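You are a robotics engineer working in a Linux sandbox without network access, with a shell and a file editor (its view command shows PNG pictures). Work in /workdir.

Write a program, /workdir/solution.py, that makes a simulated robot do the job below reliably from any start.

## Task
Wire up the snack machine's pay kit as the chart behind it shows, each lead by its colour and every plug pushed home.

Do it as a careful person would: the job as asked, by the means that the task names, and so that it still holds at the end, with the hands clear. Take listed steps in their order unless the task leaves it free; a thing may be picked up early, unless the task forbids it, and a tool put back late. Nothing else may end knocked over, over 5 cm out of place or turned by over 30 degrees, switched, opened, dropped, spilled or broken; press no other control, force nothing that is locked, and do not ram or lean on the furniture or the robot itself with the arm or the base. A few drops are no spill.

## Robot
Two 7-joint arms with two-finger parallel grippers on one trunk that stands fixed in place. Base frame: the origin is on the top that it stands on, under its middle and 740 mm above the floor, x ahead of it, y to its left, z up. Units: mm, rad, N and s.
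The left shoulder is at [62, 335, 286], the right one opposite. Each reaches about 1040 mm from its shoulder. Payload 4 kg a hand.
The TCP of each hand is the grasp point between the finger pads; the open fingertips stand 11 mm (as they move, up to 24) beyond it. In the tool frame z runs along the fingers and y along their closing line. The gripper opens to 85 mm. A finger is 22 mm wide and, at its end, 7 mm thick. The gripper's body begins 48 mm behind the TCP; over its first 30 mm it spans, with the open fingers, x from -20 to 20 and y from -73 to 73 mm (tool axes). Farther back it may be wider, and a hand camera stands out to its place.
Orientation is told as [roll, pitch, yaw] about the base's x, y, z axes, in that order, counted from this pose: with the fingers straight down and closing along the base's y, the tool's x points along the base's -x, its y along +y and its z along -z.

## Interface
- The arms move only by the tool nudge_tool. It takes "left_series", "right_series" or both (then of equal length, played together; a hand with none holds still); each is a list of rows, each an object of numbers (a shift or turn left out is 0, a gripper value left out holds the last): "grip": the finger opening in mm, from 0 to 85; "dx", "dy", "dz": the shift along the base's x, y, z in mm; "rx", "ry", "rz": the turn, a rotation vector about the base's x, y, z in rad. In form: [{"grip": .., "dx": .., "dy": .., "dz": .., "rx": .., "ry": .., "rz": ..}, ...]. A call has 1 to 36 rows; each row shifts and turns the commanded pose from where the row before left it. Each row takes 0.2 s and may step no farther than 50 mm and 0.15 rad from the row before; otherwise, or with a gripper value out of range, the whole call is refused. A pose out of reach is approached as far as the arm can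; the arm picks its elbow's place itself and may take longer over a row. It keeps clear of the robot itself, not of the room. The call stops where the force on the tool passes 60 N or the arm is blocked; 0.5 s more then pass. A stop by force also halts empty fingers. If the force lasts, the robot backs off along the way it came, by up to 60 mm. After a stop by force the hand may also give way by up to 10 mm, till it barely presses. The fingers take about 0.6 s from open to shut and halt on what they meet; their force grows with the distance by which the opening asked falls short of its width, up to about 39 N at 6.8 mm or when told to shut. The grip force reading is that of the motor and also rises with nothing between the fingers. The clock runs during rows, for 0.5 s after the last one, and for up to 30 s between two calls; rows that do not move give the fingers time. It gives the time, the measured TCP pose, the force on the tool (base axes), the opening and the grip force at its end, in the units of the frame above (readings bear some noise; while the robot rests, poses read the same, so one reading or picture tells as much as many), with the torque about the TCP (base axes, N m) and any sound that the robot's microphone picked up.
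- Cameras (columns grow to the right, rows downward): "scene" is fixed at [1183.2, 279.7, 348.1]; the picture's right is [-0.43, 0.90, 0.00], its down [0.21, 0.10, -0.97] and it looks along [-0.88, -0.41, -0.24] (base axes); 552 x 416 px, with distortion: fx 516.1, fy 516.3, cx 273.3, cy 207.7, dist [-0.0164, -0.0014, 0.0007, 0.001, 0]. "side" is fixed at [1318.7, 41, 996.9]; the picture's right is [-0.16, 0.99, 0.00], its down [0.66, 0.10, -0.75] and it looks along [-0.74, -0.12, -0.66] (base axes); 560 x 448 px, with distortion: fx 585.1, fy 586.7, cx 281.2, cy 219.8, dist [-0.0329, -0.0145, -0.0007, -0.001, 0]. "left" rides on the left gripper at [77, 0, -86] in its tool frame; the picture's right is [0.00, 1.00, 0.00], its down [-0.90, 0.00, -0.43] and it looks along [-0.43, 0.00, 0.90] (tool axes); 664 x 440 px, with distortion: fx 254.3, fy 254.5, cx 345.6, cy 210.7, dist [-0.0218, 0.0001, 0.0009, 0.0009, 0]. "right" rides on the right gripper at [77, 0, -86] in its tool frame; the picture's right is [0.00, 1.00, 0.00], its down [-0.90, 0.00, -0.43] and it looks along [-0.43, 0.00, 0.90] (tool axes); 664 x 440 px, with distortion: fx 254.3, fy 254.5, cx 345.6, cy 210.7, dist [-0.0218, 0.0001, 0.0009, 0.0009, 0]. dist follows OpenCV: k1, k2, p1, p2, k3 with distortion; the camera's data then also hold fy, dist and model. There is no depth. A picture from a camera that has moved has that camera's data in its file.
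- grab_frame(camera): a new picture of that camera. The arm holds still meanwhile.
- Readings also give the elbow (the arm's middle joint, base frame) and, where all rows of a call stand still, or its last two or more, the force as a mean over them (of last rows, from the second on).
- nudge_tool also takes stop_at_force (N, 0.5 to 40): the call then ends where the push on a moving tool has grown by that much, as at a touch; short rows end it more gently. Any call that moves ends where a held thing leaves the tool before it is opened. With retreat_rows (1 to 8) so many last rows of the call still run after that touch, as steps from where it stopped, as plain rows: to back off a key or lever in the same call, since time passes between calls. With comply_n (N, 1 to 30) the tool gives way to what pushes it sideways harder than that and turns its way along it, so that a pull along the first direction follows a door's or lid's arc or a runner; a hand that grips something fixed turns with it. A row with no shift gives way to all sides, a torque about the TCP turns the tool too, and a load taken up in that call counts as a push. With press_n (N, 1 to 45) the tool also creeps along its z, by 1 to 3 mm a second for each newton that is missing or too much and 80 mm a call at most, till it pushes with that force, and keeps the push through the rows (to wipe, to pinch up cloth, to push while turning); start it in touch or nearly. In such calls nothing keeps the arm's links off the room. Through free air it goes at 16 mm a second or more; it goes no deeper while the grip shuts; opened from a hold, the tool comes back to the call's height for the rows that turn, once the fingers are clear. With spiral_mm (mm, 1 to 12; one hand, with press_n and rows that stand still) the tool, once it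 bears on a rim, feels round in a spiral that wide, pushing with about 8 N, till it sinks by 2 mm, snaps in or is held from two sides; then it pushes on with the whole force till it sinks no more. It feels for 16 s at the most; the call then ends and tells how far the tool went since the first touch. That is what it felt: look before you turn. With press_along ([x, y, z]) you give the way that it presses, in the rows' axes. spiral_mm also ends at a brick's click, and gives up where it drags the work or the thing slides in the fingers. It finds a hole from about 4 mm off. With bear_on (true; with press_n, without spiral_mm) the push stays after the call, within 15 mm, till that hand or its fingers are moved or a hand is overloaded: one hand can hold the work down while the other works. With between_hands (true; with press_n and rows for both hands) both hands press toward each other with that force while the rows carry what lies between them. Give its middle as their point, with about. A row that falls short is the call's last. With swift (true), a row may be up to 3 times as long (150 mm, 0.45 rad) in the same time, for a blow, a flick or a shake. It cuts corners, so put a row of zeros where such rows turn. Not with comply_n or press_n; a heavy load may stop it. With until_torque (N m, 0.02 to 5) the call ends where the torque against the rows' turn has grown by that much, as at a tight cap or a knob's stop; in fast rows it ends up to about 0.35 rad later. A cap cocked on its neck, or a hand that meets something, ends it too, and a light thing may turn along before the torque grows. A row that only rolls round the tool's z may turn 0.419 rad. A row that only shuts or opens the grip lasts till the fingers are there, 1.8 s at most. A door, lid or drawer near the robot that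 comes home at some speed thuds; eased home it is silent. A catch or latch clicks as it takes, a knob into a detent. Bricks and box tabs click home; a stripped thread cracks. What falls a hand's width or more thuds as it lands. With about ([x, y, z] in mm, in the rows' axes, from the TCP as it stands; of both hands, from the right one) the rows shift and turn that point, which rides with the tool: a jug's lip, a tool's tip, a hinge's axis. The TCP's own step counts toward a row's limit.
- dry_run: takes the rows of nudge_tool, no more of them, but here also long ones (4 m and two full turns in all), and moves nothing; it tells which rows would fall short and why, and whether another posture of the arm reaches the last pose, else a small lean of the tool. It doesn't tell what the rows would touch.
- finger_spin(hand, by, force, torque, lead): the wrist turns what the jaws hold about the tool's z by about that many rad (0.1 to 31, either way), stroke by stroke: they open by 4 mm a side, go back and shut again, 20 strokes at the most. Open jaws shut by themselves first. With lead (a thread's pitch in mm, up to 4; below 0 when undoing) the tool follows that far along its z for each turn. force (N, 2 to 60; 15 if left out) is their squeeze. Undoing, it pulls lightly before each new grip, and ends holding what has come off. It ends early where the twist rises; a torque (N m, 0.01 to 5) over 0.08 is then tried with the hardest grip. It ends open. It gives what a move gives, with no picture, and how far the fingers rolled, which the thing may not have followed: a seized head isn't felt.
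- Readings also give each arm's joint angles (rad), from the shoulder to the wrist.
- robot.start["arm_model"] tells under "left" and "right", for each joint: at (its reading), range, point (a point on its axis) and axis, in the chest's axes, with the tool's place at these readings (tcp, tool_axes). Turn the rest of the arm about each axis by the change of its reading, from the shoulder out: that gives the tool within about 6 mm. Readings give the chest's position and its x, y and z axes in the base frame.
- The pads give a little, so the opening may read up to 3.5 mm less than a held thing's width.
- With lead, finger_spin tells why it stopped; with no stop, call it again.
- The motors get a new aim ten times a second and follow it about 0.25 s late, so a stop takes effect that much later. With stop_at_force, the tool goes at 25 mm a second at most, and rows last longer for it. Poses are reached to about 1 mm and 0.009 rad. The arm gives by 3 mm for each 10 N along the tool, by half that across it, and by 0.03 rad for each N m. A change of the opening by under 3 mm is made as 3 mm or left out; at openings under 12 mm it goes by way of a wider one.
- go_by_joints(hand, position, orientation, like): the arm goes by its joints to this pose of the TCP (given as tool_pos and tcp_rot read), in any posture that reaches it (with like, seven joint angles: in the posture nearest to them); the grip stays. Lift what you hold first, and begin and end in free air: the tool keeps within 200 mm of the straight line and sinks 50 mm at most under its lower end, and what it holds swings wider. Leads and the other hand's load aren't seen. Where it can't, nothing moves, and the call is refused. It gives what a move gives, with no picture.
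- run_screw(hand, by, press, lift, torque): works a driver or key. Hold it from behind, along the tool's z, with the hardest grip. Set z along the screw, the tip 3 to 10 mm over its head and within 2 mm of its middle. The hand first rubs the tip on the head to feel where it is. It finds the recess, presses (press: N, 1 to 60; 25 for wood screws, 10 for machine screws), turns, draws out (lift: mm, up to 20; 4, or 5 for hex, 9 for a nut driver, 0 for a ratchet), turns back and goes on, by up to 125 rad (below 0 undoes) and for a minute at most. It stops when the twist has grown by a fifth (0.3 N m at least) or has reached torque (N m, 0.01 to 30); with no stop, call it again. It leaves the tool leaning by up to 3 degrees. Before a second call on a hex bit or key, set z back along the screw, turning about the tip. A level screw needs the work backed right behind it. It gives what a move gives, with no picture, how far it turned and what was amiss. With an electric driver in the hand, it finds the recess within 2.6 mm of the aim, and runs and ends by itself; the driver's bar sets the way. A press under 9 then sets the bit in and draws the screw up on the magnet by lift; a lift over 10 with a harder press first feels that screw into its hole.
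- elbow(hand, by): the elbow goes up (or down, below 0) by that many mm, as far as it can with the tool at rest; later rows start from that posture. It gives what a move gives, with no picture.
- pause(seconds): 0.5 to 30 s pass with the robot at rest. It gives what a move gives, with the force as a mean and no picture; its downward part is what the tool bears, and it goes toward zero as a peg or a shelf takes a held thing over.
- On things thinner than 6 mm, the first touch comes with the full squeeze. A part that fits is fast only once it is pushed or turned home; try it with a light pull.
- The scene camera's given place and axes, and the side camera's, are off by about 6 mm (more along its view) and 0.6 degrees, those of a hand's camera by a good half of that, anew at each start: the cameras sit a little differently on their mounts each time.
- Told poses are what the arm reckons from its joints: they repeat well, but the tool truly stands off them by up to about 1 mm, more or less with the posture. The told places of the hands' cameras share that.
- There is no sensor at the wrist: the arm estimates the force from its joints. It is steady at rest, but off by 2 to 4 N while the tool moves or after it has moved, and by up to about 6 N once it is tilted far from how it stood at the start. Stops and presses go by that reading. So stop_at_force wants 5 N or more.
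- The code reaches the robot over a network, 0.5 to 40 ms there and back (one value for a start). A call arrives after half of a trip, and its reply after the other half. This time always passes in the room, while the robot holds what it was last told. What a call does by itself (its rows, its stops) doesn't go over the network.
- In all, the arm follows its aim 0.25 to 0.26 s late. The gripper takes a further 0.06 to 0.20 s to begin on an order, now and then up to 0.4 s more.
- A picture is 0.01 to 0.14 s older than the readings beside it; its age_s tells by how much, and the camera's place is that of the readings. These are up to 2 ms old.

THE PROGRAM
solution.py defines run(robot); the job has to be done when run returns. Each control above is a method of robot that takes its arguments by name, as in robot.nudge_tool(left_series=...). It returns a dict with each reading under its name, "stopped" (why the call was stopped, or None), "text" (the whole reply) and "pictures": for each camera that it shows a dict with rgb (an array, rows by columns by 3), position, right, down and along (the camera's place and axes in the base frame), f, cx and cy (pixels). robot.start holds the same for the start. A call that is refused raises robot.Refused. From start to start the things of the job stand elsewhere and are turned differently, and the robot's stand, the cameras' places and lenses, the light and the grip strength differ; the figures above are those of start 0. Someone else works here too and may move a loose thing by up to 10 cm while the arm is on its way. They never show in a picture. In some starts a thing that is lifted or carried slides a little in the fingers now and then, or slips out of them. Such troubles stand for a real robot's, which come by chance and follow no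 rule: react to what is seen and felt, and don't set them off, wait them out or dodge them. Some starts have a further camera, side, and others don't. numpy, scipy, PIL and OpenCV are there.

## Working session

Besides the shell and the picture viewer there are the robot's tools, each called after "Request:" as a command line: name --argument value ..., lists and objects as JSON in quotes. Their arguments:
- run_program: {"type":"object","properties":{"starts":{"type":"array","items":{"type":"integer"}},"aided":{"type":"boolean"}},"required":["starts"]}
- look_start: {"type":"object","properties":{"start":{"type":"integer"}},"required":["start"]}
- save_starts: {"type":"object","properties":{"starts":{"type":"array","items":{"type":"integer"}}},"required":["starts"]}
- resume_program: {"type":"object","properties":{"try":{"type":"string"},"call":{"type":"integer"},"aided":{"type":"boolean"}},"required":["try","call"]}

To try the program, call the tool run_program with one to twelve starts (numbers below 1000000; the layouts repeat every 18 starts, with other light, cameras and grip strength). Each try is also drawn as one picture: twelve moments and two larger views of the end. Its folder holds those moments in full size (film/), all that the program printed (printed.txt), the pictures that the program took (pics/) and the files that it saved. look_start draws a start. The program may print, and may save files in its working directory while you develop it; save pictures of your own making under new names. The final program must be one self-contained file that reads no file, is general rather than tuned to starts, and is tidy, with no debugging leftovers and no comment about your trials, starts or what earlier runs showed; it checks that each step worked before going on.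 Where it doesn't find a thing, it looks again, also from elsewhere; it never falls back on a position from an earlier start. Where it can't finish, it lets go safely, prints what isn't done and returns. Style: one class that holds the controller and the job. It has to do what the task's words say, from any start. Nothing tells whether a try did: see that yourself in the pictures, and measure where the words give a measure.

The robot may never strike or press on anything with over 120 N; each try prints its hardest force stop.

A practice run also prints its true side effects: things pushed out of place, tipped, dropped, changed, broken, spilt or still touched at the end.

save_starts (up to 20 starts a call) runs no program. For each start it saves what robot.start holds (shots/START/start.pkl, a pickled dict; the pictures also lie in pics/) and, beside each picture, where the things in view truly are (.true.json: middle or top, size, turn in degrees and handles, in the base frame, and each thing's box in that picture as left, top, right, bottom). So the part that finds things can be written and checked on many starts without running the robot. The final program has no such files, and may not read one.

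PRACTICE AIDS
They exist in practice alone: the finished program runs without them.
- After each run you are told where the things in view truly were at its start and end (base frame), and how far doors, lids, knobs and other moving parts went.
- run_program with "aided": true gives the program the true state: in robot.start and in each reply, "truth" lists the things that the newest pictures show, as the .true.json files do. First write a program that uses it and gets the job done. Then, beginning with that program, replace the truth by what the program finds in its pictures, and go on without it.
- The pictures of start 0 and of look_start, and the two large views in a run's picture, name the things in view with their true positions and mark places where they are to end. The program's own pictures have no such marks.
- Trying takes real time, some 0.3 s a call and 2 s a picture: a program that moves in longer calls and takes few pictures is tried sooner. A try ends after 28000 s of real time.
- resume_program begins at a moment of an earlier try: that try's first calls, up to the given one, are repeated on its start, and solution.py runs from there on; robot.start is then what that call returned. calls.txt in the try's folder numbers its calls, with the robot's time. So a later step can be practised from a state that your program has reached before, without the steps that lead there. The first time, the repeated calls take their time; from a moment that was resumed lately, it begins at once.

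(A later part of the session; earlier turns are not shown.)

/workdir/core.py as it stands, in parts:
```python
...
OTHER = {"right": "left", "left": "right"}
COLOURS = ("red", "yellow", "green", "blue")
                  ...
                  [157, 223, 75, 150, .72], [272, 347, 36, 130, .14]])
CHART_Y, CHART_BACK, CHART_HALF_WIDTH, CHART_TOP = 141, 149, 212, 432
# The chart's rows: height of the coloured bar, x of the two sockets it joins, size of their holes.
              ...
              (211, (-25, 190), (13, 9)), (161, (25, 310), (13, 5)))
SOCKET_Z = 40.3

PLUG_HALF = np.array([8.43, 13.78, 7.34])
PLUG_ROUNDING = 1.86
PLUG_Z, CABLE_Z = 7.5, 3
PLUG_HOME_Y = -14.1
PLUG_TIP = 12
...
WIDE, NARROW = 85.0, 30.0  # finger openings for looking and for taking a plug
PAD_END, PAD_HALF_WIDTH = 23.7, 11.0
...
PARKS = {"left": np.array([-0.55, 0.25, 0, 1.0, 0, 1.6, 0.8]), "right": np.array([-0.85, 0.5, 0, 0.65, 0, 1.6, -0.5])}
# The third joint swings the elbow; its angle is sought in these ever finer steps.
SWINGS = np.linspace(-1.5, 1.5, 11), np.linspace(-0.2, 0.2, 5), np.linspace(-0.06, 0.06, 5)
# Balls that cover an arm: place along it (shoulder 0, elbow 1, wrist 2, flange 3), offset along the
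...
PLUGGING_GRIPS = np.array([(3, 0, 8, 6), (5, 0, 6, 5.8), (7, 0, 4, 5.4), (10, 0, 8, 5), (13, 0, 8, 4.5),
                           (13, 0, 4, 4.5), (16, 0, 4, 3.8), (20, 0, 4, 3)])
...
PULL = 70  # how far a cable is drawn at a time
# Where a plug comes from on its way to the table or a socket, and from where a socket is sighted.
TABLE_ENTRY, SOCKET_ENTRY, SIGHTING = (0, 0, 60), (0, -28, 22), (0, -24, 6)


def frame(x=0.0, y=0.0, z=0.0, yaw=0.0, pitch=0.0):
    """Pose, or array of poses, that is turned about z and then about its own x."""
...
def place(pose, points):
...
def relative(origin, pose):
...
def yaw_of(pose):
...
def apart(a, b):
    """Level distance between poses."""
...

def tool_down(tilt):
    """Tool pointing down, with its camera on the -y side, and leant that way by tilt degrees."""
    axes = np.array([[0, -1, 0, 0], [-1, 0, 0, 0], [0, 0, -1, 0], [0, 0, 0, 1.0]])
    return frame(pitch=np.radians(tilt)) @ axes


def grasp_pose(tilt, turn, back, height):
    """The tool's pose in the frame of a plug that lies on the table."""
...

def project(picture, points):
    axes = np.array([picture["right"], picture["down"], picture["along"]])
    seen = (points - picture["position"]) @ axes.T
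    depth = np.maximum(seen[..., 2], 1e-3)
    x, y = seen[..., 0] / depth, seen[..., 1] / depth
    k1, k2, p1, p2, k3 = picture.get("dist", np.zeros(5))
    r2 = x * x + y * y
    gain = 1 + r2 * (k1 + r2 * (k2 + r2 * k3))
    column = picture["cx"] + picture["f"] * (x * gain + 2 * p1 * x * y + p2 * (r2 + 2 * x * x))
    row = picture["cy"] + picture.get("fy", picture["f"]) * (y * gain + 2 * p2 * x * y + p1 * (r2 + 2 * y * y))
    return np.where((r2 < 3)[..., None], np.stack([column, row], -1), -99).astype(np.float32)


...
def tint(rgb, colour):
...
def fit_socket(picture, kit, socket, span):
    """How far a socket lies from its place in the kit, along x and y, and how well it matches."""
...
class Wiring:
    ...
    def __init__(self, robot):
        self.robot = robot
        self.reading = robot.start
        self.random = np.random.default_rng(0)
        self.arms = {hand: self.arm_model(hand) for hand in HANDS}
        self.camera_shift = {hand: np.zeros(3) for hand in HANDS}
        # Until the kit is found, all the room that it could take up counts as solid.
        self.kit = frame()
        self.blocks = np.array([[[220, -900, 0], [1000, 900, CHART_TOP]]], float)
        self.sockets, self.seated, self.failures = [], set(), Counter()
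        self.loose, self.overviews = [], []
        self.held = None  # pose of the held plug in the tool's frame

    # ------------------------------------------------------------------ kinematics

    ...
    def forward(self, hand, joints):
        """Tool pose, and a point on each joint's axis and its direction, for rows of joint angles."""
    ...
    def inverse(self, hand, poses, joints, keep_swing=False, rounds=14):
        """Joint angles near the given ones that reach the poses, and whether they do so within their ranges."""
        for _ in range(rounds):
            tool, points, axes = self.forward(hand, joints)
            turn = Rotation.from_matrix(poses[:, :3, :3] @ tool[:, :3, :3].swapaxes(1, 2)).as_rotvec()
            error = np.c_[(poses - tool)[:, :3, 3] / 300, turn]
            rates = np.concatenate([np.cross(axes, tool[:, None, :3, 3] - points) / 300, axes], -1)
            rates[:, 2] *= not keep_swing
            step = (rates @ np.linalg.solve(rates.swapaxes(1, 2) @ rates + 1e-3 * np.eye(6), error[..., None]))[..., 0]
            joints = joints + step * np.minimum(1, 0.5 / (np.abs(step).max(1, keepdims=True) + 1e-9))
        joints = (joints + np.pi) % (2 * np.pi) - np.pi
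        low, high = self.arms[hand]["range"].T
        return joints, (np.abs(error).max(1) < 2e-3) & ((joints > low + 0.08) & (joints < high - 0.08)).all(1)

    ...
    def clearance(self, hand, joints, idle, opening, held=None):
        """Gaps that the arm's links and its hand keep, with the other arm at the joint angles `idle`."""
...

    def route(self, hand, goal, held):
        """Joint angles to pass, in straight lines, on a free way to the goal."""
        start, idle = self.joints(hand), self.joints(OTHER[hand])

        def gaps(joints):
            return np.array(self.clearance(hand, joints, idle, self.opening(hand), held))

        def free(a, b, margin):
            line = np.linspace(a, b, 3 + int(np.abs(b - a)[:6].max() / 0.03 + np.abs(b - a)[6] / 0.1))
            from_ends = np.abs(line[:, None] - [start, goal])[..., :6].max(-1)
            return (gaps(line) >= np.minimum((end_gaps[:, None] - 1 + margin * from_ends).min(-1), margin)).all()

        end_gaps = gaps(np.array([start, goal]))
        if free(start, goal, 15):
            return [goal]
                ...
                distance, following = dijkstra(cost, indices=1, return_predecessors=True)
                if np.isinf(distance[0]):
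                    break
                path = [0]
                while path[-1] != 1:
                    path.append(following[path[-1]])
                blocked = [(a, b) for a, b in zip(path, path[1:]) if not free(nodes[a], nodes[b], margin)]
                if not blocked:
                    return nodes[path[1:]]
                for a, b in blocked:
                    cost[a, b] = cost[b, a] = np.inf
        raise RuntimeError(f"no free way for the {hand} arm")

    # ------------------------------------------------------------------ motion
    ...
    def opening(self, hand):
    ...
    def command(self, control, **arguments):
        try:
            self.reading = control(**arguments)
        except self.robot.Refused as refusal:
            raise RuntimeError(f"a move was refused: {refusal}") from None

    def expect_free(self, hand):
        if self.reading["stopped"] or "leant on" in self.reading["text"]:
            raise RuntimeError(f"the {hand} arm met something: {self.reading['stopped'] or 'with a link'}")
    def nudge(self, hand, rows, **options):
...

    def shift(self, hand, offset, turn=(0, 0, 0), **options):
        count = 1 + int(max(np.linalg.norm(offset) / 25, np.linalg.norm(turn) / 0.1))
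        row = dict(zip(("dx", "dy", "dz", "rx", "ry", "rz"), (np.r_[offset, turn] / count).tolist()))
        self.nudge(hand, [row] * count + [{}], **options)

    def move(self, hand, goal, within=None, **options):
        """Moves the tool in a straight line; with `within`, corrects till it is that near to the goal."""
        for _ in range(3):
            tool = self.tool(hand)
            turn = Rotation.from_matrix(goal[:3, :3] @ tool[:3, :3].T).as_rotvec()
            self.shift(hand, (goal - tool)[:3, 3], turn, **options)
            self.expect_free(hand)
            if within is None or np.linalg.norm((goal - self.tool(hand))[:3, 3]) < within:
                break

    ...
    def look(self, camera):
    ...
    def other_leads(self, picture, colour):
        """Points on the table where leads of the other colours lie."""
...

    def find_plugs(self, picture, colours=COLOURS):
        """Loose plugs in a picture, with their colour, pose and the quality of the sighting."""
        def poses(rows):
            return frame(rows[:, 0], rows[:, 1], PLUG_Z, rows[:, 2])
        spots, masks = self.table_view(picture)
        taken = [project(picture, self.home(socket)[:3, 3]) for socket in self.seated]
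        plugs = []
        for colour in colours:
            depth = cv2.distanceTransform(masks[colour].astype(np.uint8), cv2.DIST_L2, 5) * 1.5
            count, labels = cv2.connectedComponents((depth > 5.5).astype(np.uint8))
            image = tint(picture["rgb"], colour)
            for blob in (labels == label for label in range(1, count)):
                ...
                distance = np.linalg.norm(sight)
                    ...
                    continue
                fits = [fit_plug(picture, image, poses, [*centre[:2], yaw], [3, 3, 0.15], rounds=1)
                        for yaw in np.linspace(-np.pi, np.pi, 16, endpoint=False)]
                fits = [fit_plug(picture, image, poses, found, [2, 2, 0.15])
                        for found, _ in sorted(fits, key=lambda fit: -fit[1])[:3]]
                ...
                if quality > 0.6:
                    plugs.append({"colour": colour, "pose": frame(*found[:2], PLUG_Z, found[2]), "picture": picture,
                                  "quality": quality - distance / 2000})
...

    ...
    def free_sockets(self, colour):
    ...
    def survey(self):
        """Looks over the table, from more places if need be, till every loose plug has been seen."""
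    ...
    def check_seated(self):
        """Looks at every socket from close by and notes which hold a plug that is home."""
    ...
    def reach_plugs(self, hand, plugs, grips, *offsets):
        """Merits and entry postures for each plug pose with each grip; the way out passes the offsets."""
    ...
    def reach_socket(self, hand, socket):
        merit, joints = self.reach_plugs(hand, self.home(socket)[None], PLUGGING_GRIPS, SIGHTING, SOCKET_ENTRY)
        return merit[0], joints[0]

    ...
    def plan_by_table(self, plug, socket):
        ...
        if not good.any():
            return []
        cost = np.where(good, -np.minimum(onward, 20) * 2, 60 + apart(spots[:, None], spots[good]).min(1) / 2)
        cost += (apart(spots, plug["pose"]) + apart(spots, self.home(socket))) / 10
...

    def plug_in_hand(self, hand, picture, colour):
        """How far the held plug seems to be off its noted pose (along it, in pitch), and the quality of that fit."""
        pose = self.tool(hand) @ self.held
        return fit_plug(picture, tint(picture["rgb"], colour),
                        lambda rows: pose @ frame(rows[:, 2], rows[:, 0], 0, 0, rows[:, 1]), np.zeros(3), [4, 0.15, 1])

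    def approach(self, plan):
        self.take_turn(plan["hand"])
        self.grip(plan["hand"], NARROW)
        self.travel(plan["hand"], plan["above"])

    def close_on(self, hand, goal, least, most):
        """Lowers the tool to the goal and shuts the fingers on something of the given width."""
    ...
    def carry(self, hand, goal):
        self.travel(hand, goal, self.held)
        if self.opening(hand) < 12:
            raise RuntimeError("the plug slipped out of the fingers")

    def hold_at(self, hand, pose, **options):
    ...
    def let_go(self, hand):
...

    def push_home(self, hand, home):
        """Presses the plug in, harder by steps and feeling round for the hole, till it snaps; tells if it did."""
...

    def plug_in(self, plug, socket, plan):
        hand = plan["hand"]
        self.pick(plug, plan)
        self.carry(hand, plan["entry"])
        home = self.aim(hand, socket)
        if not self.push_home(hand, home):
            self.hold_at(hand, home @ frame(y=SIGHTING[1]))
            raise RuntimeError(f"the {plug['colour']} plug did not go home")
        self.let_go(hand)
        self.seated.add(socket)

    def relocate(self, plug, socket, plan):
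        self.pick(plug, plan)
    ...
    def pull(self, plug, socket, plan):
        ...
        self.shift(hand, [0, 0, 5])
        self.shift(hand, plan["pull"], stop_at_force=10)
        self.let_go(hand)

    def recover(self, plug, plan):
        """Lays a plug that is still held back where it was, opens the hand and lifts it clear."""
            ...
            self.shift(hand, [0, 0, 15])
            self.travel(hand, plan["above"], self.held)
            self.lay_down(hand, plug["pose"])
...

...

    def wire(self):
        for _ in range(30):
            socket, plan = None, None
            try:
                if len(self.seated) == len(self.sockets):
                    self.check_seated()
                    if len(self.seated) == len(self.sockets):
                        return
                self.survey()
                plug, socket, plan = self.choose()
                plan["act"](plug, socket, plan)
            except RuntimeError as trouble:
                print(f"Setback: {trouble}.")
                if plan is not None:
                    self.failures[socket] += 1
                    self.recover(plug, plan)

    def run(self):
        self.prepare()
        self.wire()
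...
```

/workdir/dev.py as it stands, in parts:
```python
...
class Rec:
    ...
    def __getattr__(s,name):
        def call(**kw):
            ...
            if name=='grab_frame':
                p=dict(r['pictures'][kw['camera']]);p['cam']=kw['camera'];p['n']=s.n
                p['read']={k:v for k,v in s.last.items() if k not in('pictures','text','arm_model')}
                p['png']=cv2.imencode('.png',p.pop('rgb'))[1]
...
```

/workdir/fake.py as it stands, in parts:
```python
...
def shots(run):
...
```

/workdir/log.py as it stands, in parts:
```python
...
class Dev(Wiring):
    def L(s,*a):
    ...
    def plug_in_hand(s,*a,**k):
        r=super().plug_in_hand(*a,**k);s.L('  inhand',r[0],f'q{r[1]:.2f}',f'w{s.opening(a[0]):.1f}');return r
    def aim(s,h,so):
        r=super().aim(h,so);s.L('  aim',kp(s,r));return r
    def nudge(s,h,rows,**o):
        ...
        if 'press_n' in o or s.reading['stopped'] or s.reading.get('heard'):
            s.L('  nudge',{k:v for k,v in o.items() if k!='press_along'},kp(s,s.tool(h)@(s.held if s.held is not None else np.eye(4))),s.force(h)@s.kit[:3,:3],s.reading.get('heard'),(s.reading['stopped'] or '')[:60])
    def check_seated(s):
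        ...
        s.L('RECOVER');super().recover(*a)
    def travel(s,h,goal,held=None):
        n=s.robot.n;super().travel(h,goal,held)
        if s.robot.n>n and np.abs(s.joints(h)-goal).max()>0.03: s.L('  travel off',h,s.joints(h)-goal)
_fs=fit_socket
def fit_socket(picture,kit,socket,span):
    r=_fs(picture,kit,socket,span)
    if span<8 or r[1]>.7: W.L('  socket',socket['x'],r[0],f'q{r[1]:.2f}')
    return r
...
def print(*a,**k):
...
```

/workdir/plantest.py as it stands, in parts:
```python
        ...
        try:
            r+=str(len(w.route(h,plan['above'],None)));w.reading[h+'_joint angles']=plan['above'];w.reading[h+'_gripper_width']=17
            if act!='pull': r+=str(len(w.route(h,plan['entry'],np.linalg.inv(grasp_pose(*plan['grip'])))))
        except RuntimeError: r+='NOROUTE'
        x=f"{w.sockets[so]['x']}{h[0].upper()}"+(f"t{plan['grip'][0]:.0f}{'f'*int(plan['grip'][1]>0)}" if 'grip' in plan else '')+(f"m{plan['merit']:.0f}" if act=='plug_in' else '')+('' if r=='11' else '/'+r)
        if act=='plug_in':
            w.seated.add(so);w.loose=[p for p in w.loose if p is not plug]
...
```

```bash
cd /workdir && cat > ed.py <<'EOF'
import re
class E:
    def __init__(s,p='core.py'): s.p=p;s.t=open(p).read()
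    def rep(s,a,b,n=1):
        assert s.t.count(a)==n,(s.t.count(a),a);s.t=s.t.replace(a,b)
    def meth(s,name,new):
        m=re.search(r'^    def '+name+r'\(.*?(?=^    def |^    @static|^    # ---|^\ndef )',s.t,re.S|re.M);assert m,name
        s.t=s.t[:m.start()]+(new.strip('\n')+'\n\n' if new.strip() else '')+s.t[m.end():]
    def save(s): open(s.p,'w').write(s.t)
EOF
cp core.py core_016.py && cat > e1.py <<'EOF'
from ed import E
e=E()
e.rep("141, 149, 212, 432","141, 151, 212, 432")
e.rep("SOCKET_Z = 40.3","SOCKET_Z = 39.8")
e.rep("PLUG_Z, CABLE_Z = 7.5, 3","PLUG_Z, CABLE_Z = 7.2, 3")
e.rep("SWINGS = np.linspace(-1.5, 1.5, 11)","SWINGS = np.linspace(-1.2, 1.2, 9)")
e.rep('''# Where a plug comes from on its way to the table or a socket, and from where a socket is sighted.
TABLE_ENTRY, SOCKET_ENTRY, SIGHTING = (0, 0, 60), (0, -28, 22), (0, -24, 6)
''','''LIFT = (0, 0, 60)
# Pushes that are tried in turn: force, and the plug's pitch and yaw in degrees.
PUSHES = ((10, 1, 0), (16, 1, 0), (22, 1, 0), (24, 4, 0), (24, -2, 0), (28, 1, 2.5), (28, 1, -2.5), (34, 1, 0))
DROOP = 0.002  # how far the hand pitches under a push, in rad per N
RIM_DEPTH = -5.5  # a plug that stalls farther than this from home is not in the hole
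''')
e.t=e.t.replace("TABLE_ENTRY","LIFT")
e.rep('''def project(picture, points):''','''def standoff(tilt):
    """How far from home a plug is held so that the camera sees the socket past it."""
    return 22 + 0.6 * tilt


def rows_of(offset, turn, count):
    return [dict(zip(("dx", "dy", "dz", "rx", "ry", "rz"), (np.r_[offset, turn] / count).tolist()))] * count


def turn_between(pose, goal):
    return Rotation.from_matrix(goal[..., :3, :3] @ pose[..., :3, :3].swapaxes(-1, -2)).as_rotvec()


def project(picture, points):''')
e.rep('''            turn = Rotation.from_matrix(poses[:, :3, :3] @ tool[:, :3, :3].swapaxes(1, 2)).as_rotvec()
            error = np.c_[(poses - tool)[:, :3, 3] / 300, turn]
''','''            error = np.c_[(poses - tool)[:, :3, 3] / 300, turn_between(tool, poses)]
''')
e.rep('''        self.held = None  # pose of the held plug in the tool's frame
''','''        self.held = None  # pose of the held plug in the tool's frame
        self.sounds = ""
''')
e.rep('''    def route(self, hand, goal, held):
        """Joint angles to pass, in straight lines, on a free way to the goal."""
        start, idle = self.joints(hand), self.joints(OTHER[hand])

        def gaps(joints):
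            return np.array(self.clearance(hand, joints, idle, self.opening(hand), held))
''','''    def route(self, hand, start, goal, idle, opening, held):
        """Joint angles to pass, in straight lines, on a free way to the goal; none if no way is found."""
        def gaps(joints):
            return np.array(self.clearance(hand, joints, idle, opening, held))
''')
e.rep('''                    return nodes[path[1:]]
''','''                    return list(nodes[path[1:]])
''')
e.rep('''        raise RuntimeError(f"no free way for the {hand} arm")
''','''        return []
''')
e.rep('''from None

    def expect_free''','''from None
        self.sounds += str(self.reading.get("heard") or "")

    def expect_free''')
e.meth('shift','''
    def shift(self, hand, offset, turn=(0, 0, 0), **options):
        count = 1 + int(max(np.linalg.norm(offset) / 25, np.linalg.norm(turn) / 0.1))
        self.nudge(hand, rows_of(offset, turn, count) + [{}], **options)
''')
e.rep('''            turn = Rotation.from_matrix(goal[:3, :3] @ tool[:3, :3].T).as_rotvec()
            self.shift(hand, (goal - tool)[:3, 3], turn, **options)
''','''            self.shift(hand, (goal - tool)[:3, 3], turn_between(tool, goal), **options)
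''')
e.meth('travel','''
    def swing(self, hand, joints):
        pose = self.forward(hand, joints)[0]
        angles = Rotation.from_matrix(pose[:3, :3] * [-1, 1, -1]).as_euler("xyz")
        self.command(self.robot.go_by_joints, hand=hand, position=pose[:3, 3].tolist(),
                     orientation=angles.tolist(), like=joints.tolist())
        self.expect_free(hand)

    def travel(self, hand, goal):
        """Takes the arm to the given joint angles, clear of the kit and of the robot."""
        start, idle = self.joints(hand), self.joints(OTHER[hand])
        if np.abs(goal - start).max() < 0.1:
            return
        stops = self.route(hand, start, goal, idle, self.opening(hand), self.held)
        if not stops:
            raise RuntimeError(f"there is no free way for the {hand} arm")
        for stop in stops:
            count = 1 + int((np.abs(stop - start) / [.7, .7, .9, .7, 1.2, 1.2, 2]).max())
            for joints in np.linspace(start, stop, count + 1)[1:]:
                self.swing(hand, joints)
            # The elbow falls behind on a long way, which matters where it has little room.
            tight = self.clearance(hand, stop[None], idle, self.opening(hand))[0] < 50
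            if tight and np.abs(self.joints(hand) - stop).max() > 0.02:
                self.swing(hand, stop)
            start = stop
''')
e.rep('''        merit, joints = self.reach_plugs(hand, self.home(socket)[None], PLUGGING_GRIPS, SIGHTING, SOCKET_ENTRY)
''','''        back = -standoff(PLUGGING_GRIPS[:, 0])
        merit, joints = self.reach_plugs(hand, self.home(socket)[None], PLUGGING_GRIPS, (0, back, 0), (0, back - 4, 22))
''')
e.rep('''    def find_plugs(self, picture, colours=COLOURS):
        """Loose plugs in a picture, with their colour, pose and the quality of the sighting."""
        def poses(rows):
            return frame(rows[:, 0], rows[:, 1], PLUG_Z, rows[:, 2])
''','''    def find_plugs(self, picture, colours=COLOURS):
        """Loose plugs in a picture, with their colour, pose and the quality of the sighting."""
''')
e.rep("fit_plug(picture, image, poses, [*centre[:2], yaw]","fit_plug(picture, image, lying, [*centre[:2], yaw]")
e.rep("fit_plug(picture, image, poses, found,","fit_plug(picture, image, lying, found,")
e.rep('''"pose": frame(*found[:2], PLUG_Z, found[2]), "picture"''','''"pose": lying(found), "picture"''')
e.rep('''def tool_down(tilt):''','''def lying(rows):
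    """Poses of plugs on the table, from their x, y and yaw."""
    return frame(rows[..., 0], rows[..., 1], PLUG_Z, rows[..., 2])


def tool_down(tilt):''')
e.meth('choose','''
    def buries(self, plug, socket):
        """How many other loose plugs the cable would come to lie over."""
        corners = np.r_[place(self.home(socket), [[0, 0, 0], [0, -110, 0]]), place(plug["pose"], [[0, -60, 0]])]
        cable = np.linspace(corners[:-1, :2], corners[1:, :2], 20)
        return sum(np.linalg.norm(cable - other["pose"][:2, 3], axis=-1).min() < 35
                   for other in self.loose if other is not plug)

    def can_carry(self, plan):
        if "grip" not in plan:
            return True
        hand, held = plan["hand"], np.linalg.inv(grasp_pose(*plan["grip"]))
        return bool(self.route(hand, plan["above"], plan["entry"], PARKS[OTHER[hand]], 2 * PLUG_HALF[0], held))

    def choose(self):
        """The next plug, its socket and how to move it. Outer sockets go first, those that would bury a plug last."""
        pairs = []
        for colour in COLOURS:
            plugs, sockets = [plug for plug in self.loose if plug["colour"] == colour], self.free_sockets(colour)
            lengths = np.array([[apart(plug["pose"], self.home(i)) ** 2 for i in sockets] for plug in plugs])
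            if lengths.size:
                pairs += [(plugs[i], sockets[j]) for i, j in zip(*linear_sum_assignment(lengths))]
        pairs.sort(key=lambda pair: (self.failures[pair[1]] // 3, self.buries(*pair), -abs(self.sockets[pair[1]]["x"])))
        for plug, socket in pairs:
            failures = self.failures[socket]
            planners = [self.plan_direct, self.plan_by_table, self.plan_pull]
            for planner in planners[::-1] if failures % 3 == 2 else planners:
                plans = sorted(planner(plug, socket), key=lambda plan: 4 * failures * self.random.normal() - plan["merit"])
                plan = next(filter(self.can_carry, plans[:3]), None)
                if plan is not None:
                    return plug, socket, plan
        raise RuntimeError("no loose plug was found within reach")
''')
e.meth('plug_in_hand','''
    def plug_in_hand(self, hand, picture, colour):
        """How far the held plug seems to be off its noted pose: across it, along it and in pitch."""
        pose = self.tool(hand) @ self.held
        offset, quality = fit_plug(picture, tint(picture["rgb"], colour),
                                   lambda rows: pose @ frame(rows[:, 0], rows[:, 1], 0, 0, rows[:, 2]), np.zeros(3), [1, 4, 0.15])
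        if quality < 0.4:
            raise RuntimeError(f"the {colour} plug does not sit right in the fingers")
        return offset
''')
e.meth('pick','''
    def sight_again(self, plug, picture):
        """The plug's pose in a closer picture, in which other leads may hide a part of it."""
        pose, colour = plug["pose"], plug["colour"]
        for seen in self.find_plugs(picture, [colour]):
            if apart(seen["pose"], pose) < 14 and seen["pose"][:3, 1] @ pose[:3, 1] > 0.97:
                return seen["pose"]
        found, quality = fit_plug(picture, tint(picture["rgb"], colour), lying, [*pose[:2, 3], yaw_of(pose)], [3, 3, 0.08])
        if quality < 0.4:
            raise RuntimeError(f"the {colour} plug is no longer where it was seen")
        return lying(found)

    def pick(self, plug, plan):
        """Takes the plug and lifts it; gives how it looked in the fingers before the lift."""
        hand, colour, grip = plan["hand"], plug["colour"], plan["grip"].copy()
        self.approach(plan)
        picture = self.look(hand)
        plug["pose"] = self.sight_again(plug, picture)
        beside = np.abs(place(np.linalg.inv(plug["pose"]), self.other_leads(picture, colour)) + [0, grip[2], 0])
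        if ((beside[:, 0] < NARROW / 2 + 10) & (beside[:, 1] < PAD_HALF_WIDTH + 3)).sum() > 5:
            grip[3] = max(grip[3], 5.3)
        self.close_on(hand, plug["pose"] @ grasp_pose(*grip), 15.7, 18)
        # The pads square the plug, so only its place and pitch between them stay as they were.
        nominal = np.linalg.inv(grasp_pose(*grip))
        error = relative(nominal, relative(self.tool(hand), plug["pose"]))
        self.held = nominal @ frame(0, error[1, 3], error[2, 3], 0, error[2, 1])
        sight = self.plug_in_hand(hand, self.look(hand), colour)
        self.move(hand, frame(*LIFT) @ self.tool(hand))
        return sight
''')
e.rep("self.travel(hand, goal, self.held)\n        if","self.travel(hand, goal)\n        if")
e.meth('aim','''
    def aim(self, hand, socket, distance, first_sight):
        """Sights the socket past the held plug; gives the pose that the plug will have when it is home."""
        home = self.home(socket)
        for _ in range(3):
            self.hold_at(hand, home @ frame(y=-distance), within=0.7)
            picture = self.look(hand)
            sight = self.plug_in_hand(hand, picture, self.sockets[socket]["colour"])
            if (np.abs(sight - first_sight)[1:] > [2.5, 0.12]).any():
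                raise RuntimeError("the plug slid in the fingers")
            offset, quality = fit_socket(picture, self.kit, self.sockets[socket], 5)
            if quality < 0.5:
                break
            aimed, home = home, self.home(socket) @ frame(*(offset - sight[:2]))
            if abs(relative(aimed, home)[0, 3]) < 2:
                break
        return home
''')
e.meth('push_home','''
    def press(self, hand, goal, force, idle):
        """Presses the held plug along the goal's y, turning it to the goal's bearing and easing it of side loads."""
        tool, load = self.tool(hand), (self.force(hand) - idle) @ goal[:3, :3]
        turn = turn_between(tool @ self.held, goal) + goal[:3, 0] * DROOP * (force + load[1])
        ease = goal[:3, :3] @ ((load - np.clip(load, -3, 3)) * [0.4, 0, 0.3])
        tip = place(tool @ self.held, [[0, PLUG_HALF[1] + PLUG_TIP / 2, 0]])[0] - tool[:3, 3]
        self.nudge(hand, rows_of(ease, turn, 4) + [{}] * 6, press_n=force, press_along=goal[:3, 1].tolist(), about=tip.tolist())

    def push_home(self, hand, home):
        """Presses the plug in, harder by steps and feeling round for the hole, till it snaps; tells whether it did."""
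        self.hold_at(hand, home @ frame(y=-PLUG_TIP - 4), within=0.3)
        inward, idle, self.sounds = home[:3, 1], self.force(hand), ""
        for step, (force, pitch, yaw) in enumerate(PUSHES):
            self.press(hand, home @ frame(yaw=np.radians(yaw), pitch=np.radians(pitch)), force, idle)
            if step == 0 and relative(home, self.tool(hand) @ self.held)[1, 3] < RIM_DEPTH and "snap" not in self.sounds:
                self.nudge(hand, [{}] * 7, press_n=force, press_along=inward.tolist(), spiral_mm=5)
            if "snap" in self.sounds or self.opening(hand) < 12:
                break
        for _ in range(4):
            load = (idle - self.force(hand)) @ inward
            if load < 3:
                break
            self.shift(hand, -inward * load / 2)
        return "snap" in self.sounds and "pop" not in self.sounds
''')
e.meth('plug_in','''
    def plug_in(self, plug, socket, plan):
        hand, distance = plan["hand"], standoff(plan["grip"][0])
        sight = self.pick(plug, plan)
        self.carry(hand, plan["entry"])
        home = self.aim(hand, socket, distance, sight)
        if not self.push_home(hand, home):
            self.hold_at(hand, home @ frame(y=-distance))
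            raise RuntimeError(f"the {plug['colour']} plug did not go home")
        self.let_go(hand)
        self.seated.add(socket)
''')
e.rep('''        self.shift(hand, plan["pull"], stop_at_force=10)
        self.let_go(hand)
''','''        self.shift(hand, plan["pull"], stop_at_force=10)
        self.let_go(hand)
        self.failures[socket] += 1
''')
e.rep('self.travel(hand, plan["above"], self.held)','self.travel(hand, plan["above"])')
e.meth('wire','''
    def wire(self):
        for _ in range(45):
            socket, plan = None, None
            try:
                if len(self.seated) == len(self.sockets) or "pop" in self.sounds:
                    self.sounds = ""
                    self.check_seated()
                    if len(self.seated) == len(self.sockets):
                        return
                self.survey()
                plug, socket, plan = self.choose()
                plan["act"](plug, socket, plan)
            except RuntimeError as trouble:
                print(f"Setback: {trouble}.")
                if plan is not None:
                    self.failures[socket] += 1
                    self.recover(plug, plan)
''')
e.save()
e=E('log.py')
e.rep("r=super().plug_in_hand(*a,**k);s.L('  inhand',r[0],f'q{r[1]:.2f}',f'w{s.opening(a[0]):.1f}');return r","r=super().plug_in_hand(*a,**k);s.L('  inhand',r,f'q{LQ[0]:.2f}',f'w{s.opening(a[0]):.1f}');return r")
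e.rep("def aim(s,h,so):\n        r=super().aim(h,so);","def aim(s,*a):\n        r=super().aim(*a);")
e.rep("if k!='press_along'","if k not in('press_along','about')")
e.rep("""def travel(s,h,goal,held=None):
        n=s.robot.n;super().travel(h,goal,held)
        if s.robot.n>n and np.abs(s.joints(h)-goal).max()>0.03: s.L('  travel off',h,s.joints(h)-goal)""","""def travel(s,h,goal):
        n=s.robot.n;super().travel(h,goal)
        g=s.clearance(h,s.joints(h)[None],s.joints(OTHER[h]),30)[0][0]
        if s.robot.n>n and g<25: s.L('  travel',h,f'off {np.abs(s.joints(h)-goal).max():.3f} gap {g:.0f}')""")
e.rep("_fs=fit_socket","""LQ=[0];_fp=fit_plug
def fit_plug(*a,**k):
    r=_fp(*a,**k);LQ[0]=r[1];return r
_fs=fit_socket""")
e.rep("if span<8 or r[1]>.7:","if span<8:")
e.save()
e=E('dev.py')
e.rep("p['n']=s.n\n","p['n']=s.n;p['keys']={k:v for k,v in r.items() if k!='pictures'}\n")
e.save()
e=E('plantest.py')
e.rep("""        try:
            r+=str(len(w.route(h,plan['above'],None)));w.reading[h+'_joint angles']=plan['above'];w.reading[h+'_gripper_width']=17
            if act!='pull': r+=str(len(w.route(h,plan['entry'],np.linalg.inv(grasp_pose(*plan['grip'])))))
        except RuntimeError: r+='NOROUTE'
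""","""        r+=str(len(w.route(h,PARKS[h],plan['above'],PARKS[OTHER[h]],30,None)))
        if act!='pull': r+=str(len(w.route(h,plan['above'],plan['entry'],PARKS[OTHER[h]],17,np.linalg.inv(grasp_pose(*plan['grip'])))))
        if '0' in r: r+='NOROUTE'
""")
e.save()
EOF
python3 e1.py && cat core.py dev.py log.py > solution.py && python3 -c "import solution" && (python3 plantest.py 0 1 2 3 4 5 6 7 8 > pt1.txt & python3 plantest.py 9 10 11 12 13 14 15 16 17 > pt2.txt; wait; cat pt1.txt pt2.txt)
```

```text
0 -310Lt3m-5 310Lt13m26/21 [-190Lt-10 [-220, -128]>[-210, -48]] -190Lt3m11 8s
1 310Lt13m26 [-190Lt-10 [-281, -94]>[-210, -48]] [-310Rt50 [-349, -94]>[-270, -48]] -310Lt3m-2 -190Lt3m10 9s
2 [PULL -310R/1 [-327, -53]>[-301, -94] L52] [-310Rt30 [-301, -94]>[-180, -48]] -310Lt3m-5 310Lt3m-7/12 -190Lt3m3 17s
3 [-310Rt10 [-193, -141]>[-180, -65]] -310Lt3m-5 310Lt7m12/12 [PULL -190L/1 [-272, -32]>[-243, -71] L52] -190Lt3m0 14s
4 [-310Rt20 [-301, -196]>[-180, -65]] -310Lt3m-4 310Lt7m12/12 -190Lt3m-8 6s
5 310Lt5m-6/22 [190Lt-10 [213, -150]>[90, -48]] 190Lt13m-3/21 [-25Rt-10 [78, -189]>[60, -160]] 11s
6 [PULL 310L/1 [298, -46]>[281, -91] L52] [310Lt-10/12 [281, -91]>[120, -65]] [190Lt-10 [249, -92]>[60, -48]] [190Lt-10 [113, -126]>[0, -48]] 310Lt3m-4 190Lt13m-4/21 12s
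7 [310Lt-20 [294, -145]>[60, -120]] 310Lt3m-10 [PULL 190L/1 [232, -40]>[217, -86] L52] [190Lt0 [217, -86]>[60, -48]] [190Lt0 [103, -92]>[120, -48]] 190Lt10m-6/21 13s
8 [310Lt-10 [275, -99]>[120, -65]] [190Lt-10 [155, -108]>[60, -48]] 310Lt3m-2/21 190Lt13m-3/21 75Lt3m14/21 [PULL 25R/1 [4, -35]>[-6, -104] L52] 15s
9 [-310Rt50 [-335, -61]>[-240, -48]] 310Lt3m-8/13 -310Lt3m-0 -75Rt13m39/12 [PULL 75R/1 [-57, -25]>[-27, -82] L52] 13s
10 [-310Rt30 [-315, -144]>[-210, -48]] -310Lt3m-5 310Lt5m10/12 [PULL -190L/1 [-253, 1]>[-229, -41] L52] 12s
11 [PULL -310R/1 [-336, -31]>[-313, -73] L52] [-310Rt40 [-313, -73]>[-210, -48]] -310Lt3m-1 310Lt7m12/13 -190Lt3m-8 190Rt20m12/12 10s
12 [-310Rt30 [-322, -159]>[-210, -48]] -310Lt3m-5 310Lt13m26 -190Lt3m-5 190Lt16m7/21 5s
13 [-310Rt40 [-310, -96]>[-240, -48]] -310Lt3m-4 310Lt10m25 [-190Lt-10 [-201, -125]>[-210, -90]] -190Lt3m-4 12s
14 [-310Rt30 [-286, -121]>[-210, -48]] -310Lt3m-10 310Lt10m26 -190Lt3m22 6s
15 -310Rt20m34/12 [310Lt-10 [297, -114]>[240, -65]] 310Lt3m-1/21 [190Lt-40/20NOROUTE [225, -187]>[150, -200]] [190Lt-20 [139, -208]>[-90, -90]] [190Lt0 [111, -108]>[90, -48]] 190Lt13m-5/21 30s
16 [310Lt-30/24 [330, -120]>[300, -120]] [310Lt-20 [308, -117]>[150, -120]] [190Lt-10 [225, -129]>[60, -48]] [310Lt-10 [148, -127]>[120, -48]] [190Lt0 [90, -96]>[0, -48]] 310Lt3m-5/21 190Lt13m-5/21 25s
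17 [310Lt-10 [310, -70]>[180, -90]] 310Lt3m-6 [190Lt-10 [242, -95]>[180, -90]] [190Lt0 [177, -87]>[-30, -48]] [190Lt0 [104, -75]>[90, -48]] 190Lt13m-6 12s
```

```bash
cd /workdir && cat > e2.py <<'EOF'
from ed import E
e=E()
e.meth('can_carry','''
    def find_way(self, plan):
        """Adds the way on which the plug is carried to a plan; tells whether there is one."""
        if "grip" not in plan:
            return True
        hand, held = plan["hand"], np.linalg.inv(grasp_pose(*plan["grip"]))
        plan["way"] = self.route(hand, plan["above"], plan["entry"], PARKS[OTHER[hand]], 2 * PLUG_HALF[0], held)
        return bool(plan["way"])
''')
e.rep("filter(self.can_carry,","filter(self.find_way,")
e.meth('carry','''
    def carry(self, hand, way):
        for stop in way:
            self.travel(hand, stop)
            if self.opening(hand) < 12:
                raise RuntimeError("the plug slipped out of the fingers")
''')
e.rep('self.carry(hand, plan["entry"])','self.carry(hand, plan["way"])')
e.rep('self.carry(plan["hand"], plan["entry"])','self.carry(plan["hand"], plan["way"])')
e.save()
EOF
python3 e2.py && cat core.py dev.py log.py > solution.py
```

```text
(no output)
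```

Request:
run_program --starts '[0,7]'

```text
start 0: the program ran to its end; ended at 580 s after 379 calls; force stops 0; side effects: none; picture: runs/019_start0/film.png
truly, at the start (base frame, mm): red lead middle [354.0, -280.0, 5.0]; red plug middle [245.0, -209.0, 8.0], turned 25.0 degrees; red plug middle [372.0, -150.0, 8.0], turned 24.0 degrees; yellow lead middle [345.0, -260.0, 3.0]; yellow plug middle [154.0, -187.0, 8.0], turned 28.0 degrees; yellow plug middle [410.0, -59.0, 8.0], turned 23.0 degrees; green lead middle [631.0, -60.0, 3.0]; green plug middle [580.0, 63.0, 8.0], turned 53.0 degrees; green plug middle [501.0, -52.0, 8.0], turned 55.0 degrees; blue lead middle [529.0, -24.0, 3.0]; blue plug middle [526.0, 181.0, 8.0], turned 44.0 degrees; blue plug middle [324.0, -14.0, 8.0], turned 42.0 degrees
truly, at the end (base frame, mm): red lead middle [303.0, -146.0, 18.0]; red plug middle [186.0, -109.0, 39.0], turned 45.0 degrees; red plug middle [268.0, -27.0, 39.0], turned 45.0 degrees; yellow lead middle [333.0, -151.0, 14.0]; yellow plug middle [100.0, -192.0, 40.0], turned 45.0 degrees; yellow plug middle [372.0, 80.0, 40.0], turned 45.0 degrees; green lead middle [452.0, 12.0, 22.0]; green plug middle [454.0, 162.0, 39.0], turned 45.0 degrees; green plug middle [302.0, 10.0, 39.0], turned 45.0 degrees; blue lead middle [524.0, 26.0, 13.0]; blue plug middle [540.0, 245.0, 40.0], turned 45.0 degrees; blue plug middle [339.0, 43.0, 39.0], turned 45.0 degrees
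Setback: the plug slid in the fingers.
Setback: the plug slid in the fingers.
All eight plugs are home.

start 7: the program ran to its end; ended at 763 s after 458 calls; force stops 0; side effects: none; picture: runs/019_start7/film.png
truly, at the start (base frame, mm): red lead middle [473.0, -49.0, 3.0]; red plug middle [344.0, -29.0, 8.0], turned 49.0 degrees; red plug middle [436.0, 77.0, 8.0], turned 49.0 degrees; yellow lead middle [517.0, -113.0, 3.0]; yellow plug middle [334.0, -94.0, 8.0], turned 48.0 degrees; yellow plug middle [523.0, 112.0, 8.0], turned 48.0 degrees; green lead middle [716.0, 204.0, 3.0]; green plug middle [641.0, 313.0, 8.0], turned 67.0 degrees; green plug middle [586.0, 185.0, 8.0], turned 67.0 degrees; blue lead middle [783.0, 80.0, -5.0]; blue plug middle [759.0, 282.0, 8.0], turned 50.0 degrees; blue plug middle [579.0, 68.0, 8.0], turned 50.0 degrees
truly, at the end (base frame, mm): red lead middle [445.0, -3.0, 18.0]; red plug middle [328.0, 33.0, 39.0], turned 45.0 degrees; red plug middle [409.0, 114.0, 40.0], turned 46.0 degrees; yellow lead middle [455.0, -26.0, 18.0]; yellow plug middle [242.0, -51.0, 39.0], turned 46.0 degrees; yellow plug middle [514.0, 222.0, 40.0], turned 44.0 degrees; green lead middle [570.0, 148.0, 24.0]; green plug middle [443.0, 151.0, 40.0], turned 45.0 degrees; green plug middle [595.0, 303.0, 40.0], turned 45.0 degrees; blue lead middle [691.0, 186.0, 16.0]; blue plug middle [681.0, 386.0, 40.0], turned 45.0 degrees; blue plug middle [480.0, 185.0, 39.0], turned 45.0 degrees
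Setback: a move was refused: it found no way there; nothing moved.
All eight plugs are home.
```

```bash
cd /workdir; cat > lg.py <<'EOF'
import sys,glob,re
"""compact view of a run's log"""
for d in sorted(glob.glob(f'runs/{sys.argv[1]}*')):
    print('==',d);o=''
    for l in open(d+'/log.txt'):
        m=re.match(r'\[(\d+) t(\d+)\] +(\S+) ?(.*)',l.rstrip());n,t,k,r=m.groups();r=re.sub(r' +',' ',r).replace('[ ','[').replace(' ]',']')
        if k=='survey': o+=f'\n{n} sv{r[0]}/{r.count("q")}'
        elif k=='PLAN': o+=' '+r.replace(',7.2','').replace('plug_in ','')
        elif k=='inhand': o+=' ih'+r.split(' w')[0]
        elif k=='socket': o+=' so'+r.split(' ',1)[1]
        elif k=='aim': o+=' aim'+r.split(',')[1]
        elif k=='nudge':
            m=re.match(r"\{(.*?)\} \((.*?)\) \[(.*?)\] (\S+) ?(.*)",r);p=m[2].split(',')
            o+=' '+('SP' if 'spiral' in m[1] else 'P'+m[1].split(': ')[1] if 'press' in m[1] else f'N@{n}')+f":{p[1]}"+('' if m[4]=='None' else '!'+m[4])+(' <'+m[5][-32:]+'>' if m[5] else '')
        elif k in('kit','cal'): o+=f' {k}{r}'
        else: o+=f' {k}@{n} {r}'
    print(o)
EOF
python3 lg.py 019; python3 -c "
from fake import *
print(shots('019')[3]['keys'].keys())"
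```

```text
== runs/019_start0
 kit[303.89 50.5 44.54] kit[311.11 30.91 45.46] calleft [1.16 3.07 -2.99] calright [-2.85 -2.73 2.02] kit[312.29 34.29 45.2]
42 sv2/8 yellow (-268.1,-47.5,-16) -> -310 left [3. 0. 8. 6.] m-4 0.2s travel@50 left off 0.025 gap 19 ih[-0.02 -0.41 0.06] q0.69 travel@59 left off 0.008 gap 12 ih[0.14 -0.22 0.06] q0.81 so[-0.11 1.77] q0.99 aim-12.1 P10:-16.0 P16:-11.2!snap
80 sv2/7 blue (254.9,-48.4,-2) -> 310 left [13. 0. 8. 4.5] m26 0.2s ih[-0.06 0.01 -0.01] q0.72 ih[0.05 0.02 0.02] q0.77 so[0.11 0.15] q0.93 aim-14.0 P10:-18.0 P16:-12.8!snap
115 sv2/6 red (-218.3,-125.1,-20) -> -190 relocate left [-10 0 4 3] m56 spot(-210.0,-90.0,0) 6.1s ih[-0.26 0.3 0.14] q0.84
144 sv2/6 red (-209.2,-92.3,-12) -> -190 left [3. 0. 8. 6.] m-6 0.2s travel@151 left off 0.037 gap 15 ih[0.06 0.18 0.07] q0.73 ih[-0.25 0.99 0.04] q0.80 so[-0.33 2.11] q0.88 aim-13.0 P10:-17.4 P16:-11.9!snap
180 sv2/5 green (210.5,-172.2,8) -> 190 right [20. 0. 4. 3.] m23 0.2s ih[-0.74 8.41 -0.34] q0.58 ih[-0.97 1.02 0.02] q0.77 PRINT@191 Setback: the plug slid in the fingers. RECOVER@191 
205 sv2/5 green (209.3,-171.7,12) -> 190 right [16. 0. 4. 3.8] m21 0.2s ih[-0.81 0.22 0.04] q0.84 ih[-0.49 -0.12 0.04] q0.81 so[-0.23 0.43] q0.99 aim-13.5 P10:-16.5 P16:-11.7!snap
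235 sv2/4 red (-84.3,-172.8,-31) -> -75 right [13. 0. 8. 4.5] m39 0.3s ih[-0.27 0.3 0.01] q0.71 ih[-0.98 1.5 0.03] q0.79 so[-0.33 1.] q0.97 aim-14.6 P10:-17.1 P16:-12.2!snap
265 sv2/3 yellow (2.8,-138.5,-22) -> 75 right [13. 0. 8. 4.5] m39 0.2s ih[-0.05 7.11 -0.34] q0.64 ih[-0.58 0.84 0.03] q0.77 PRINT@281 Setback: the plug slid in the fingers. RECOVER@281 
293 sv2/3 yellow (2.6,-137.9,-22) -> 75 right [13. 0. 8. 4.5] m39 0.3s ih[-0.27 1.15 -0.] q0.66 ih[-0.75 0.77 0.02] q0.76 so[-0.15 1.08] q0.96 aim-13.8 P10:-16.8 P16:-12.0!snap
321 sv2/2 blue (-24.6,-44.8,-2) -> 25 right [13. 0. 8. 4.5] m39 0.3s ih[-0.59 0.43 0.04] q0.71 ih[-0.68 0.34 0.03] q0.77 so[-0.15 0.82] q0.94 aim-13.6 P10:-17.4 P16:-12.3!snap
349 sv2/1 green (68.3,-192.9,43) -> -25 right [13. 0. 8. 4.5] m39 0.2s ih[-1.41 0.43 0.05] q0.90 ih[-0.55 0. 0.03] q0.79 so[-0.25 0.78] q0.94 aim-13.3 P10:-16.9 P16:-11.9!snap seated@376 {0: (np.float32(0.9344287), np.float64(-0.8522500000000001)), 1: (np.float32(0.949774), np.float64(-0.28225)), 2: (np.float32(0.93478954), np.float64(-0.574075)), 3: (np.float32(0.9559367), np.float64(-1.0864)), 4: (np.float32(0.96979), np.float64(-0.32275)), 5: (np.float32(0.8266999), np.float64(-1.080325)), 6: (np.float32(0.9519979), np.float64(-0.58285)), 7: (np.float32(0.79584336), np.float64(-1.650925))} PRINT@379 All eight plugs are home.
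== runs/019_start7
 kit[445. 172.53 45.] kit[451.11 177.47 45.07] calleft [3.34 -0.91 2.85] calright [1.57 1.35 -2.88] kit[450.51 176.71 44.83]
54 sv2/8 yellow (-275.4,-110.0,3) -> -310 right [13. 0. 8. 4.5] m39 0.3s ih[-0.49 -0.26 0.04] q0.71 ih[-0.57 -0.81 0.05] q0.77 so[1.08 -1.89] q0.97 aim-15.2 P10:-19.4 P16:-18.5 P22:-13.7!snap
82 sv2/7 blue (288.8,-144.4,6) -> 310 relocate left [-20 0 4 3] m-82 spot(180.0,-120.0,-0) 2.5s ih[0. -0.05 0.24] q0.76
102 sv1/7 blue (174.6,-122.2,15) -> 310 relocate left [-10 0 4 3] m32 spot(120.0,-48.0,-0) 2.9s ih[0.07 -0.49 0.09] q0.74
123 sv1/7 blue (116.8,-50.3,26) -> 310 left [3. 0. 8. 6.] m-2 0.1s ih[0.1 -0.85 0.01] q0.86 travel@136 left off 0.011 gap 18 ih[-0.04 -0.83 0.04] q0.80 so[1. -1.18] q0.89 aim-14.5 P10:-18.7 P16:-16.1 P22:-12.0!snap
155 sv1/6 red (-221.7,-69.1,4) -> -190 right [13. 0. 8. 4.5] m39 0.3s ih[-0.44 -0.18 0.02] q0.79 ih[-0.48 -0.14 0.04] q0.78 so[1.18 -1.18] q0.85 aim-15.1 P10:-19.4 P16:-17.8 P22:-14.0!snap
179 sv1/5 green (224.7,-42.4,23) -> 190 pull left None m-203 at(240.8,-85.6,26.5,-43)[-55.77 -42.3 0.] 2.5s
198 sv1/5 green (149.5,-100.5,48) -> 190 relocate left [-10 0 4 3] m42 spot(60.0,-48.0,-0) 3.5s ih[-0.07 -1.38 0.25] q0.78
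220 sv1/5 green (87.2,-97.1,-39) -> 190 relocate left [0 0 4 3] m47 spot(120.0,-48.0,-0) 4.5s ih[-0.14 0.03 -0.02] q0.79
243 sv1/5 green (115.5,-50.1,-1) -> 190 left [10. 0. 8. 5.] m-6 0.1s ih[-0.07 -0.9 -0.] q0.74 ih[-0.18 -0.79 -0.] q0.77 so[1.18 -0.92] q0.98 aim-14.2 P10:-18.2 P16:-12.5!snap
277 sv1/4 red (-82.6,-61.0,4) -> -75 right [13. 0. 8. 4.5] m39 0.3s ih[-0.66 0.92 0.04] q0.70 ih[-0.65 1.28 0.03] q0.75 so[0.92 -0.65] q0.94 aim-16.0 P10:-21.4 P16:-18.3 P22:-14.5!snap
304 sv1/3 green (102.6,-63.0,101) -> -25 relocate right [-40 0 4 3] m13 spot(60.0,-160.0,-0) 10.0s ih[0.4 -0.28 -0.14] q0.78 PRINT@315 Setback: a move was refused: it found no way there; nothing moved. RECOVER@315 
328 sv2/3 green (102.2,-58.6,110) -> -25 relocate right [-30 0 4 3] m25 spot(60.0,-160.0,-0) 4.4s ih[0.47 1.72 -0.1] q0.77
349 sv1/3 green (93.1,-151.0,88) -> -25 relocate right [-10 0 4 3] m49 spot(30.0,-48.0,-0) 5.4s ih[0.18 -0.9 0.22] q0.82
369 sv1/3 yellow (3.4,-98.8,3) -> 75 right [16. 0. 4. 3.8] m15 0.2s ih[-0.59 -0.34 0.04] q0.83 ih[-0.3 0.31 0.04] q0.84 so[0.51 -2.11] q0.94 aim-16.5 P10:-18.6 P16:-12.6!snap
393 sv1/2 green (35.6,-62.7,45) -> -25 right [5. 0. 6. 5.8] m20 0.2s ih[-0.18 -0.32 0.02] q0.78 ih[-0.51 0.19 -0.02] q0.84 so[0.92 -0.7] q0.94 aim-15.0 P10:-18.3 P16:-16.8 P22:-12.3!snap
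420 sv1/1 blue (10.3,-167.4,3) -> 25 right [10. 0. 8. 5.] m34 0.2s ih[-0.33 0.68 0.06] q0.71 ih[-0.15 0.98 0.06] q0.76 so[1.18 -0.9] q0.96 aim-16.0 P10:-20.5 P16:-18.4 P22:-13.8!snap seated@456 {0: (np.float32(0.8826752), np.float64(-0.311075)), 1: (np.float32(0.8559335), np.float64(-2.3895750000000002)), 2: (np.float32(0.87563014), np.float64(-0.49285)), 3: (np.float32(0.93350285), np.float64(-1.0)), 4: (np.float32(0.9154849), np.float64(-2.7165)), 5: (np.float32(0.96718127), np.float64(-0.93925)), 6: (np.float32(0.8679859), np.float64(-0.70435)), 7: (np.float32(0.8096011), np.float64(-1.6239249999999998))} PRINT@457 All eight plugs are home.
dict_keys(['stopped', 'text', 'taken'])
```

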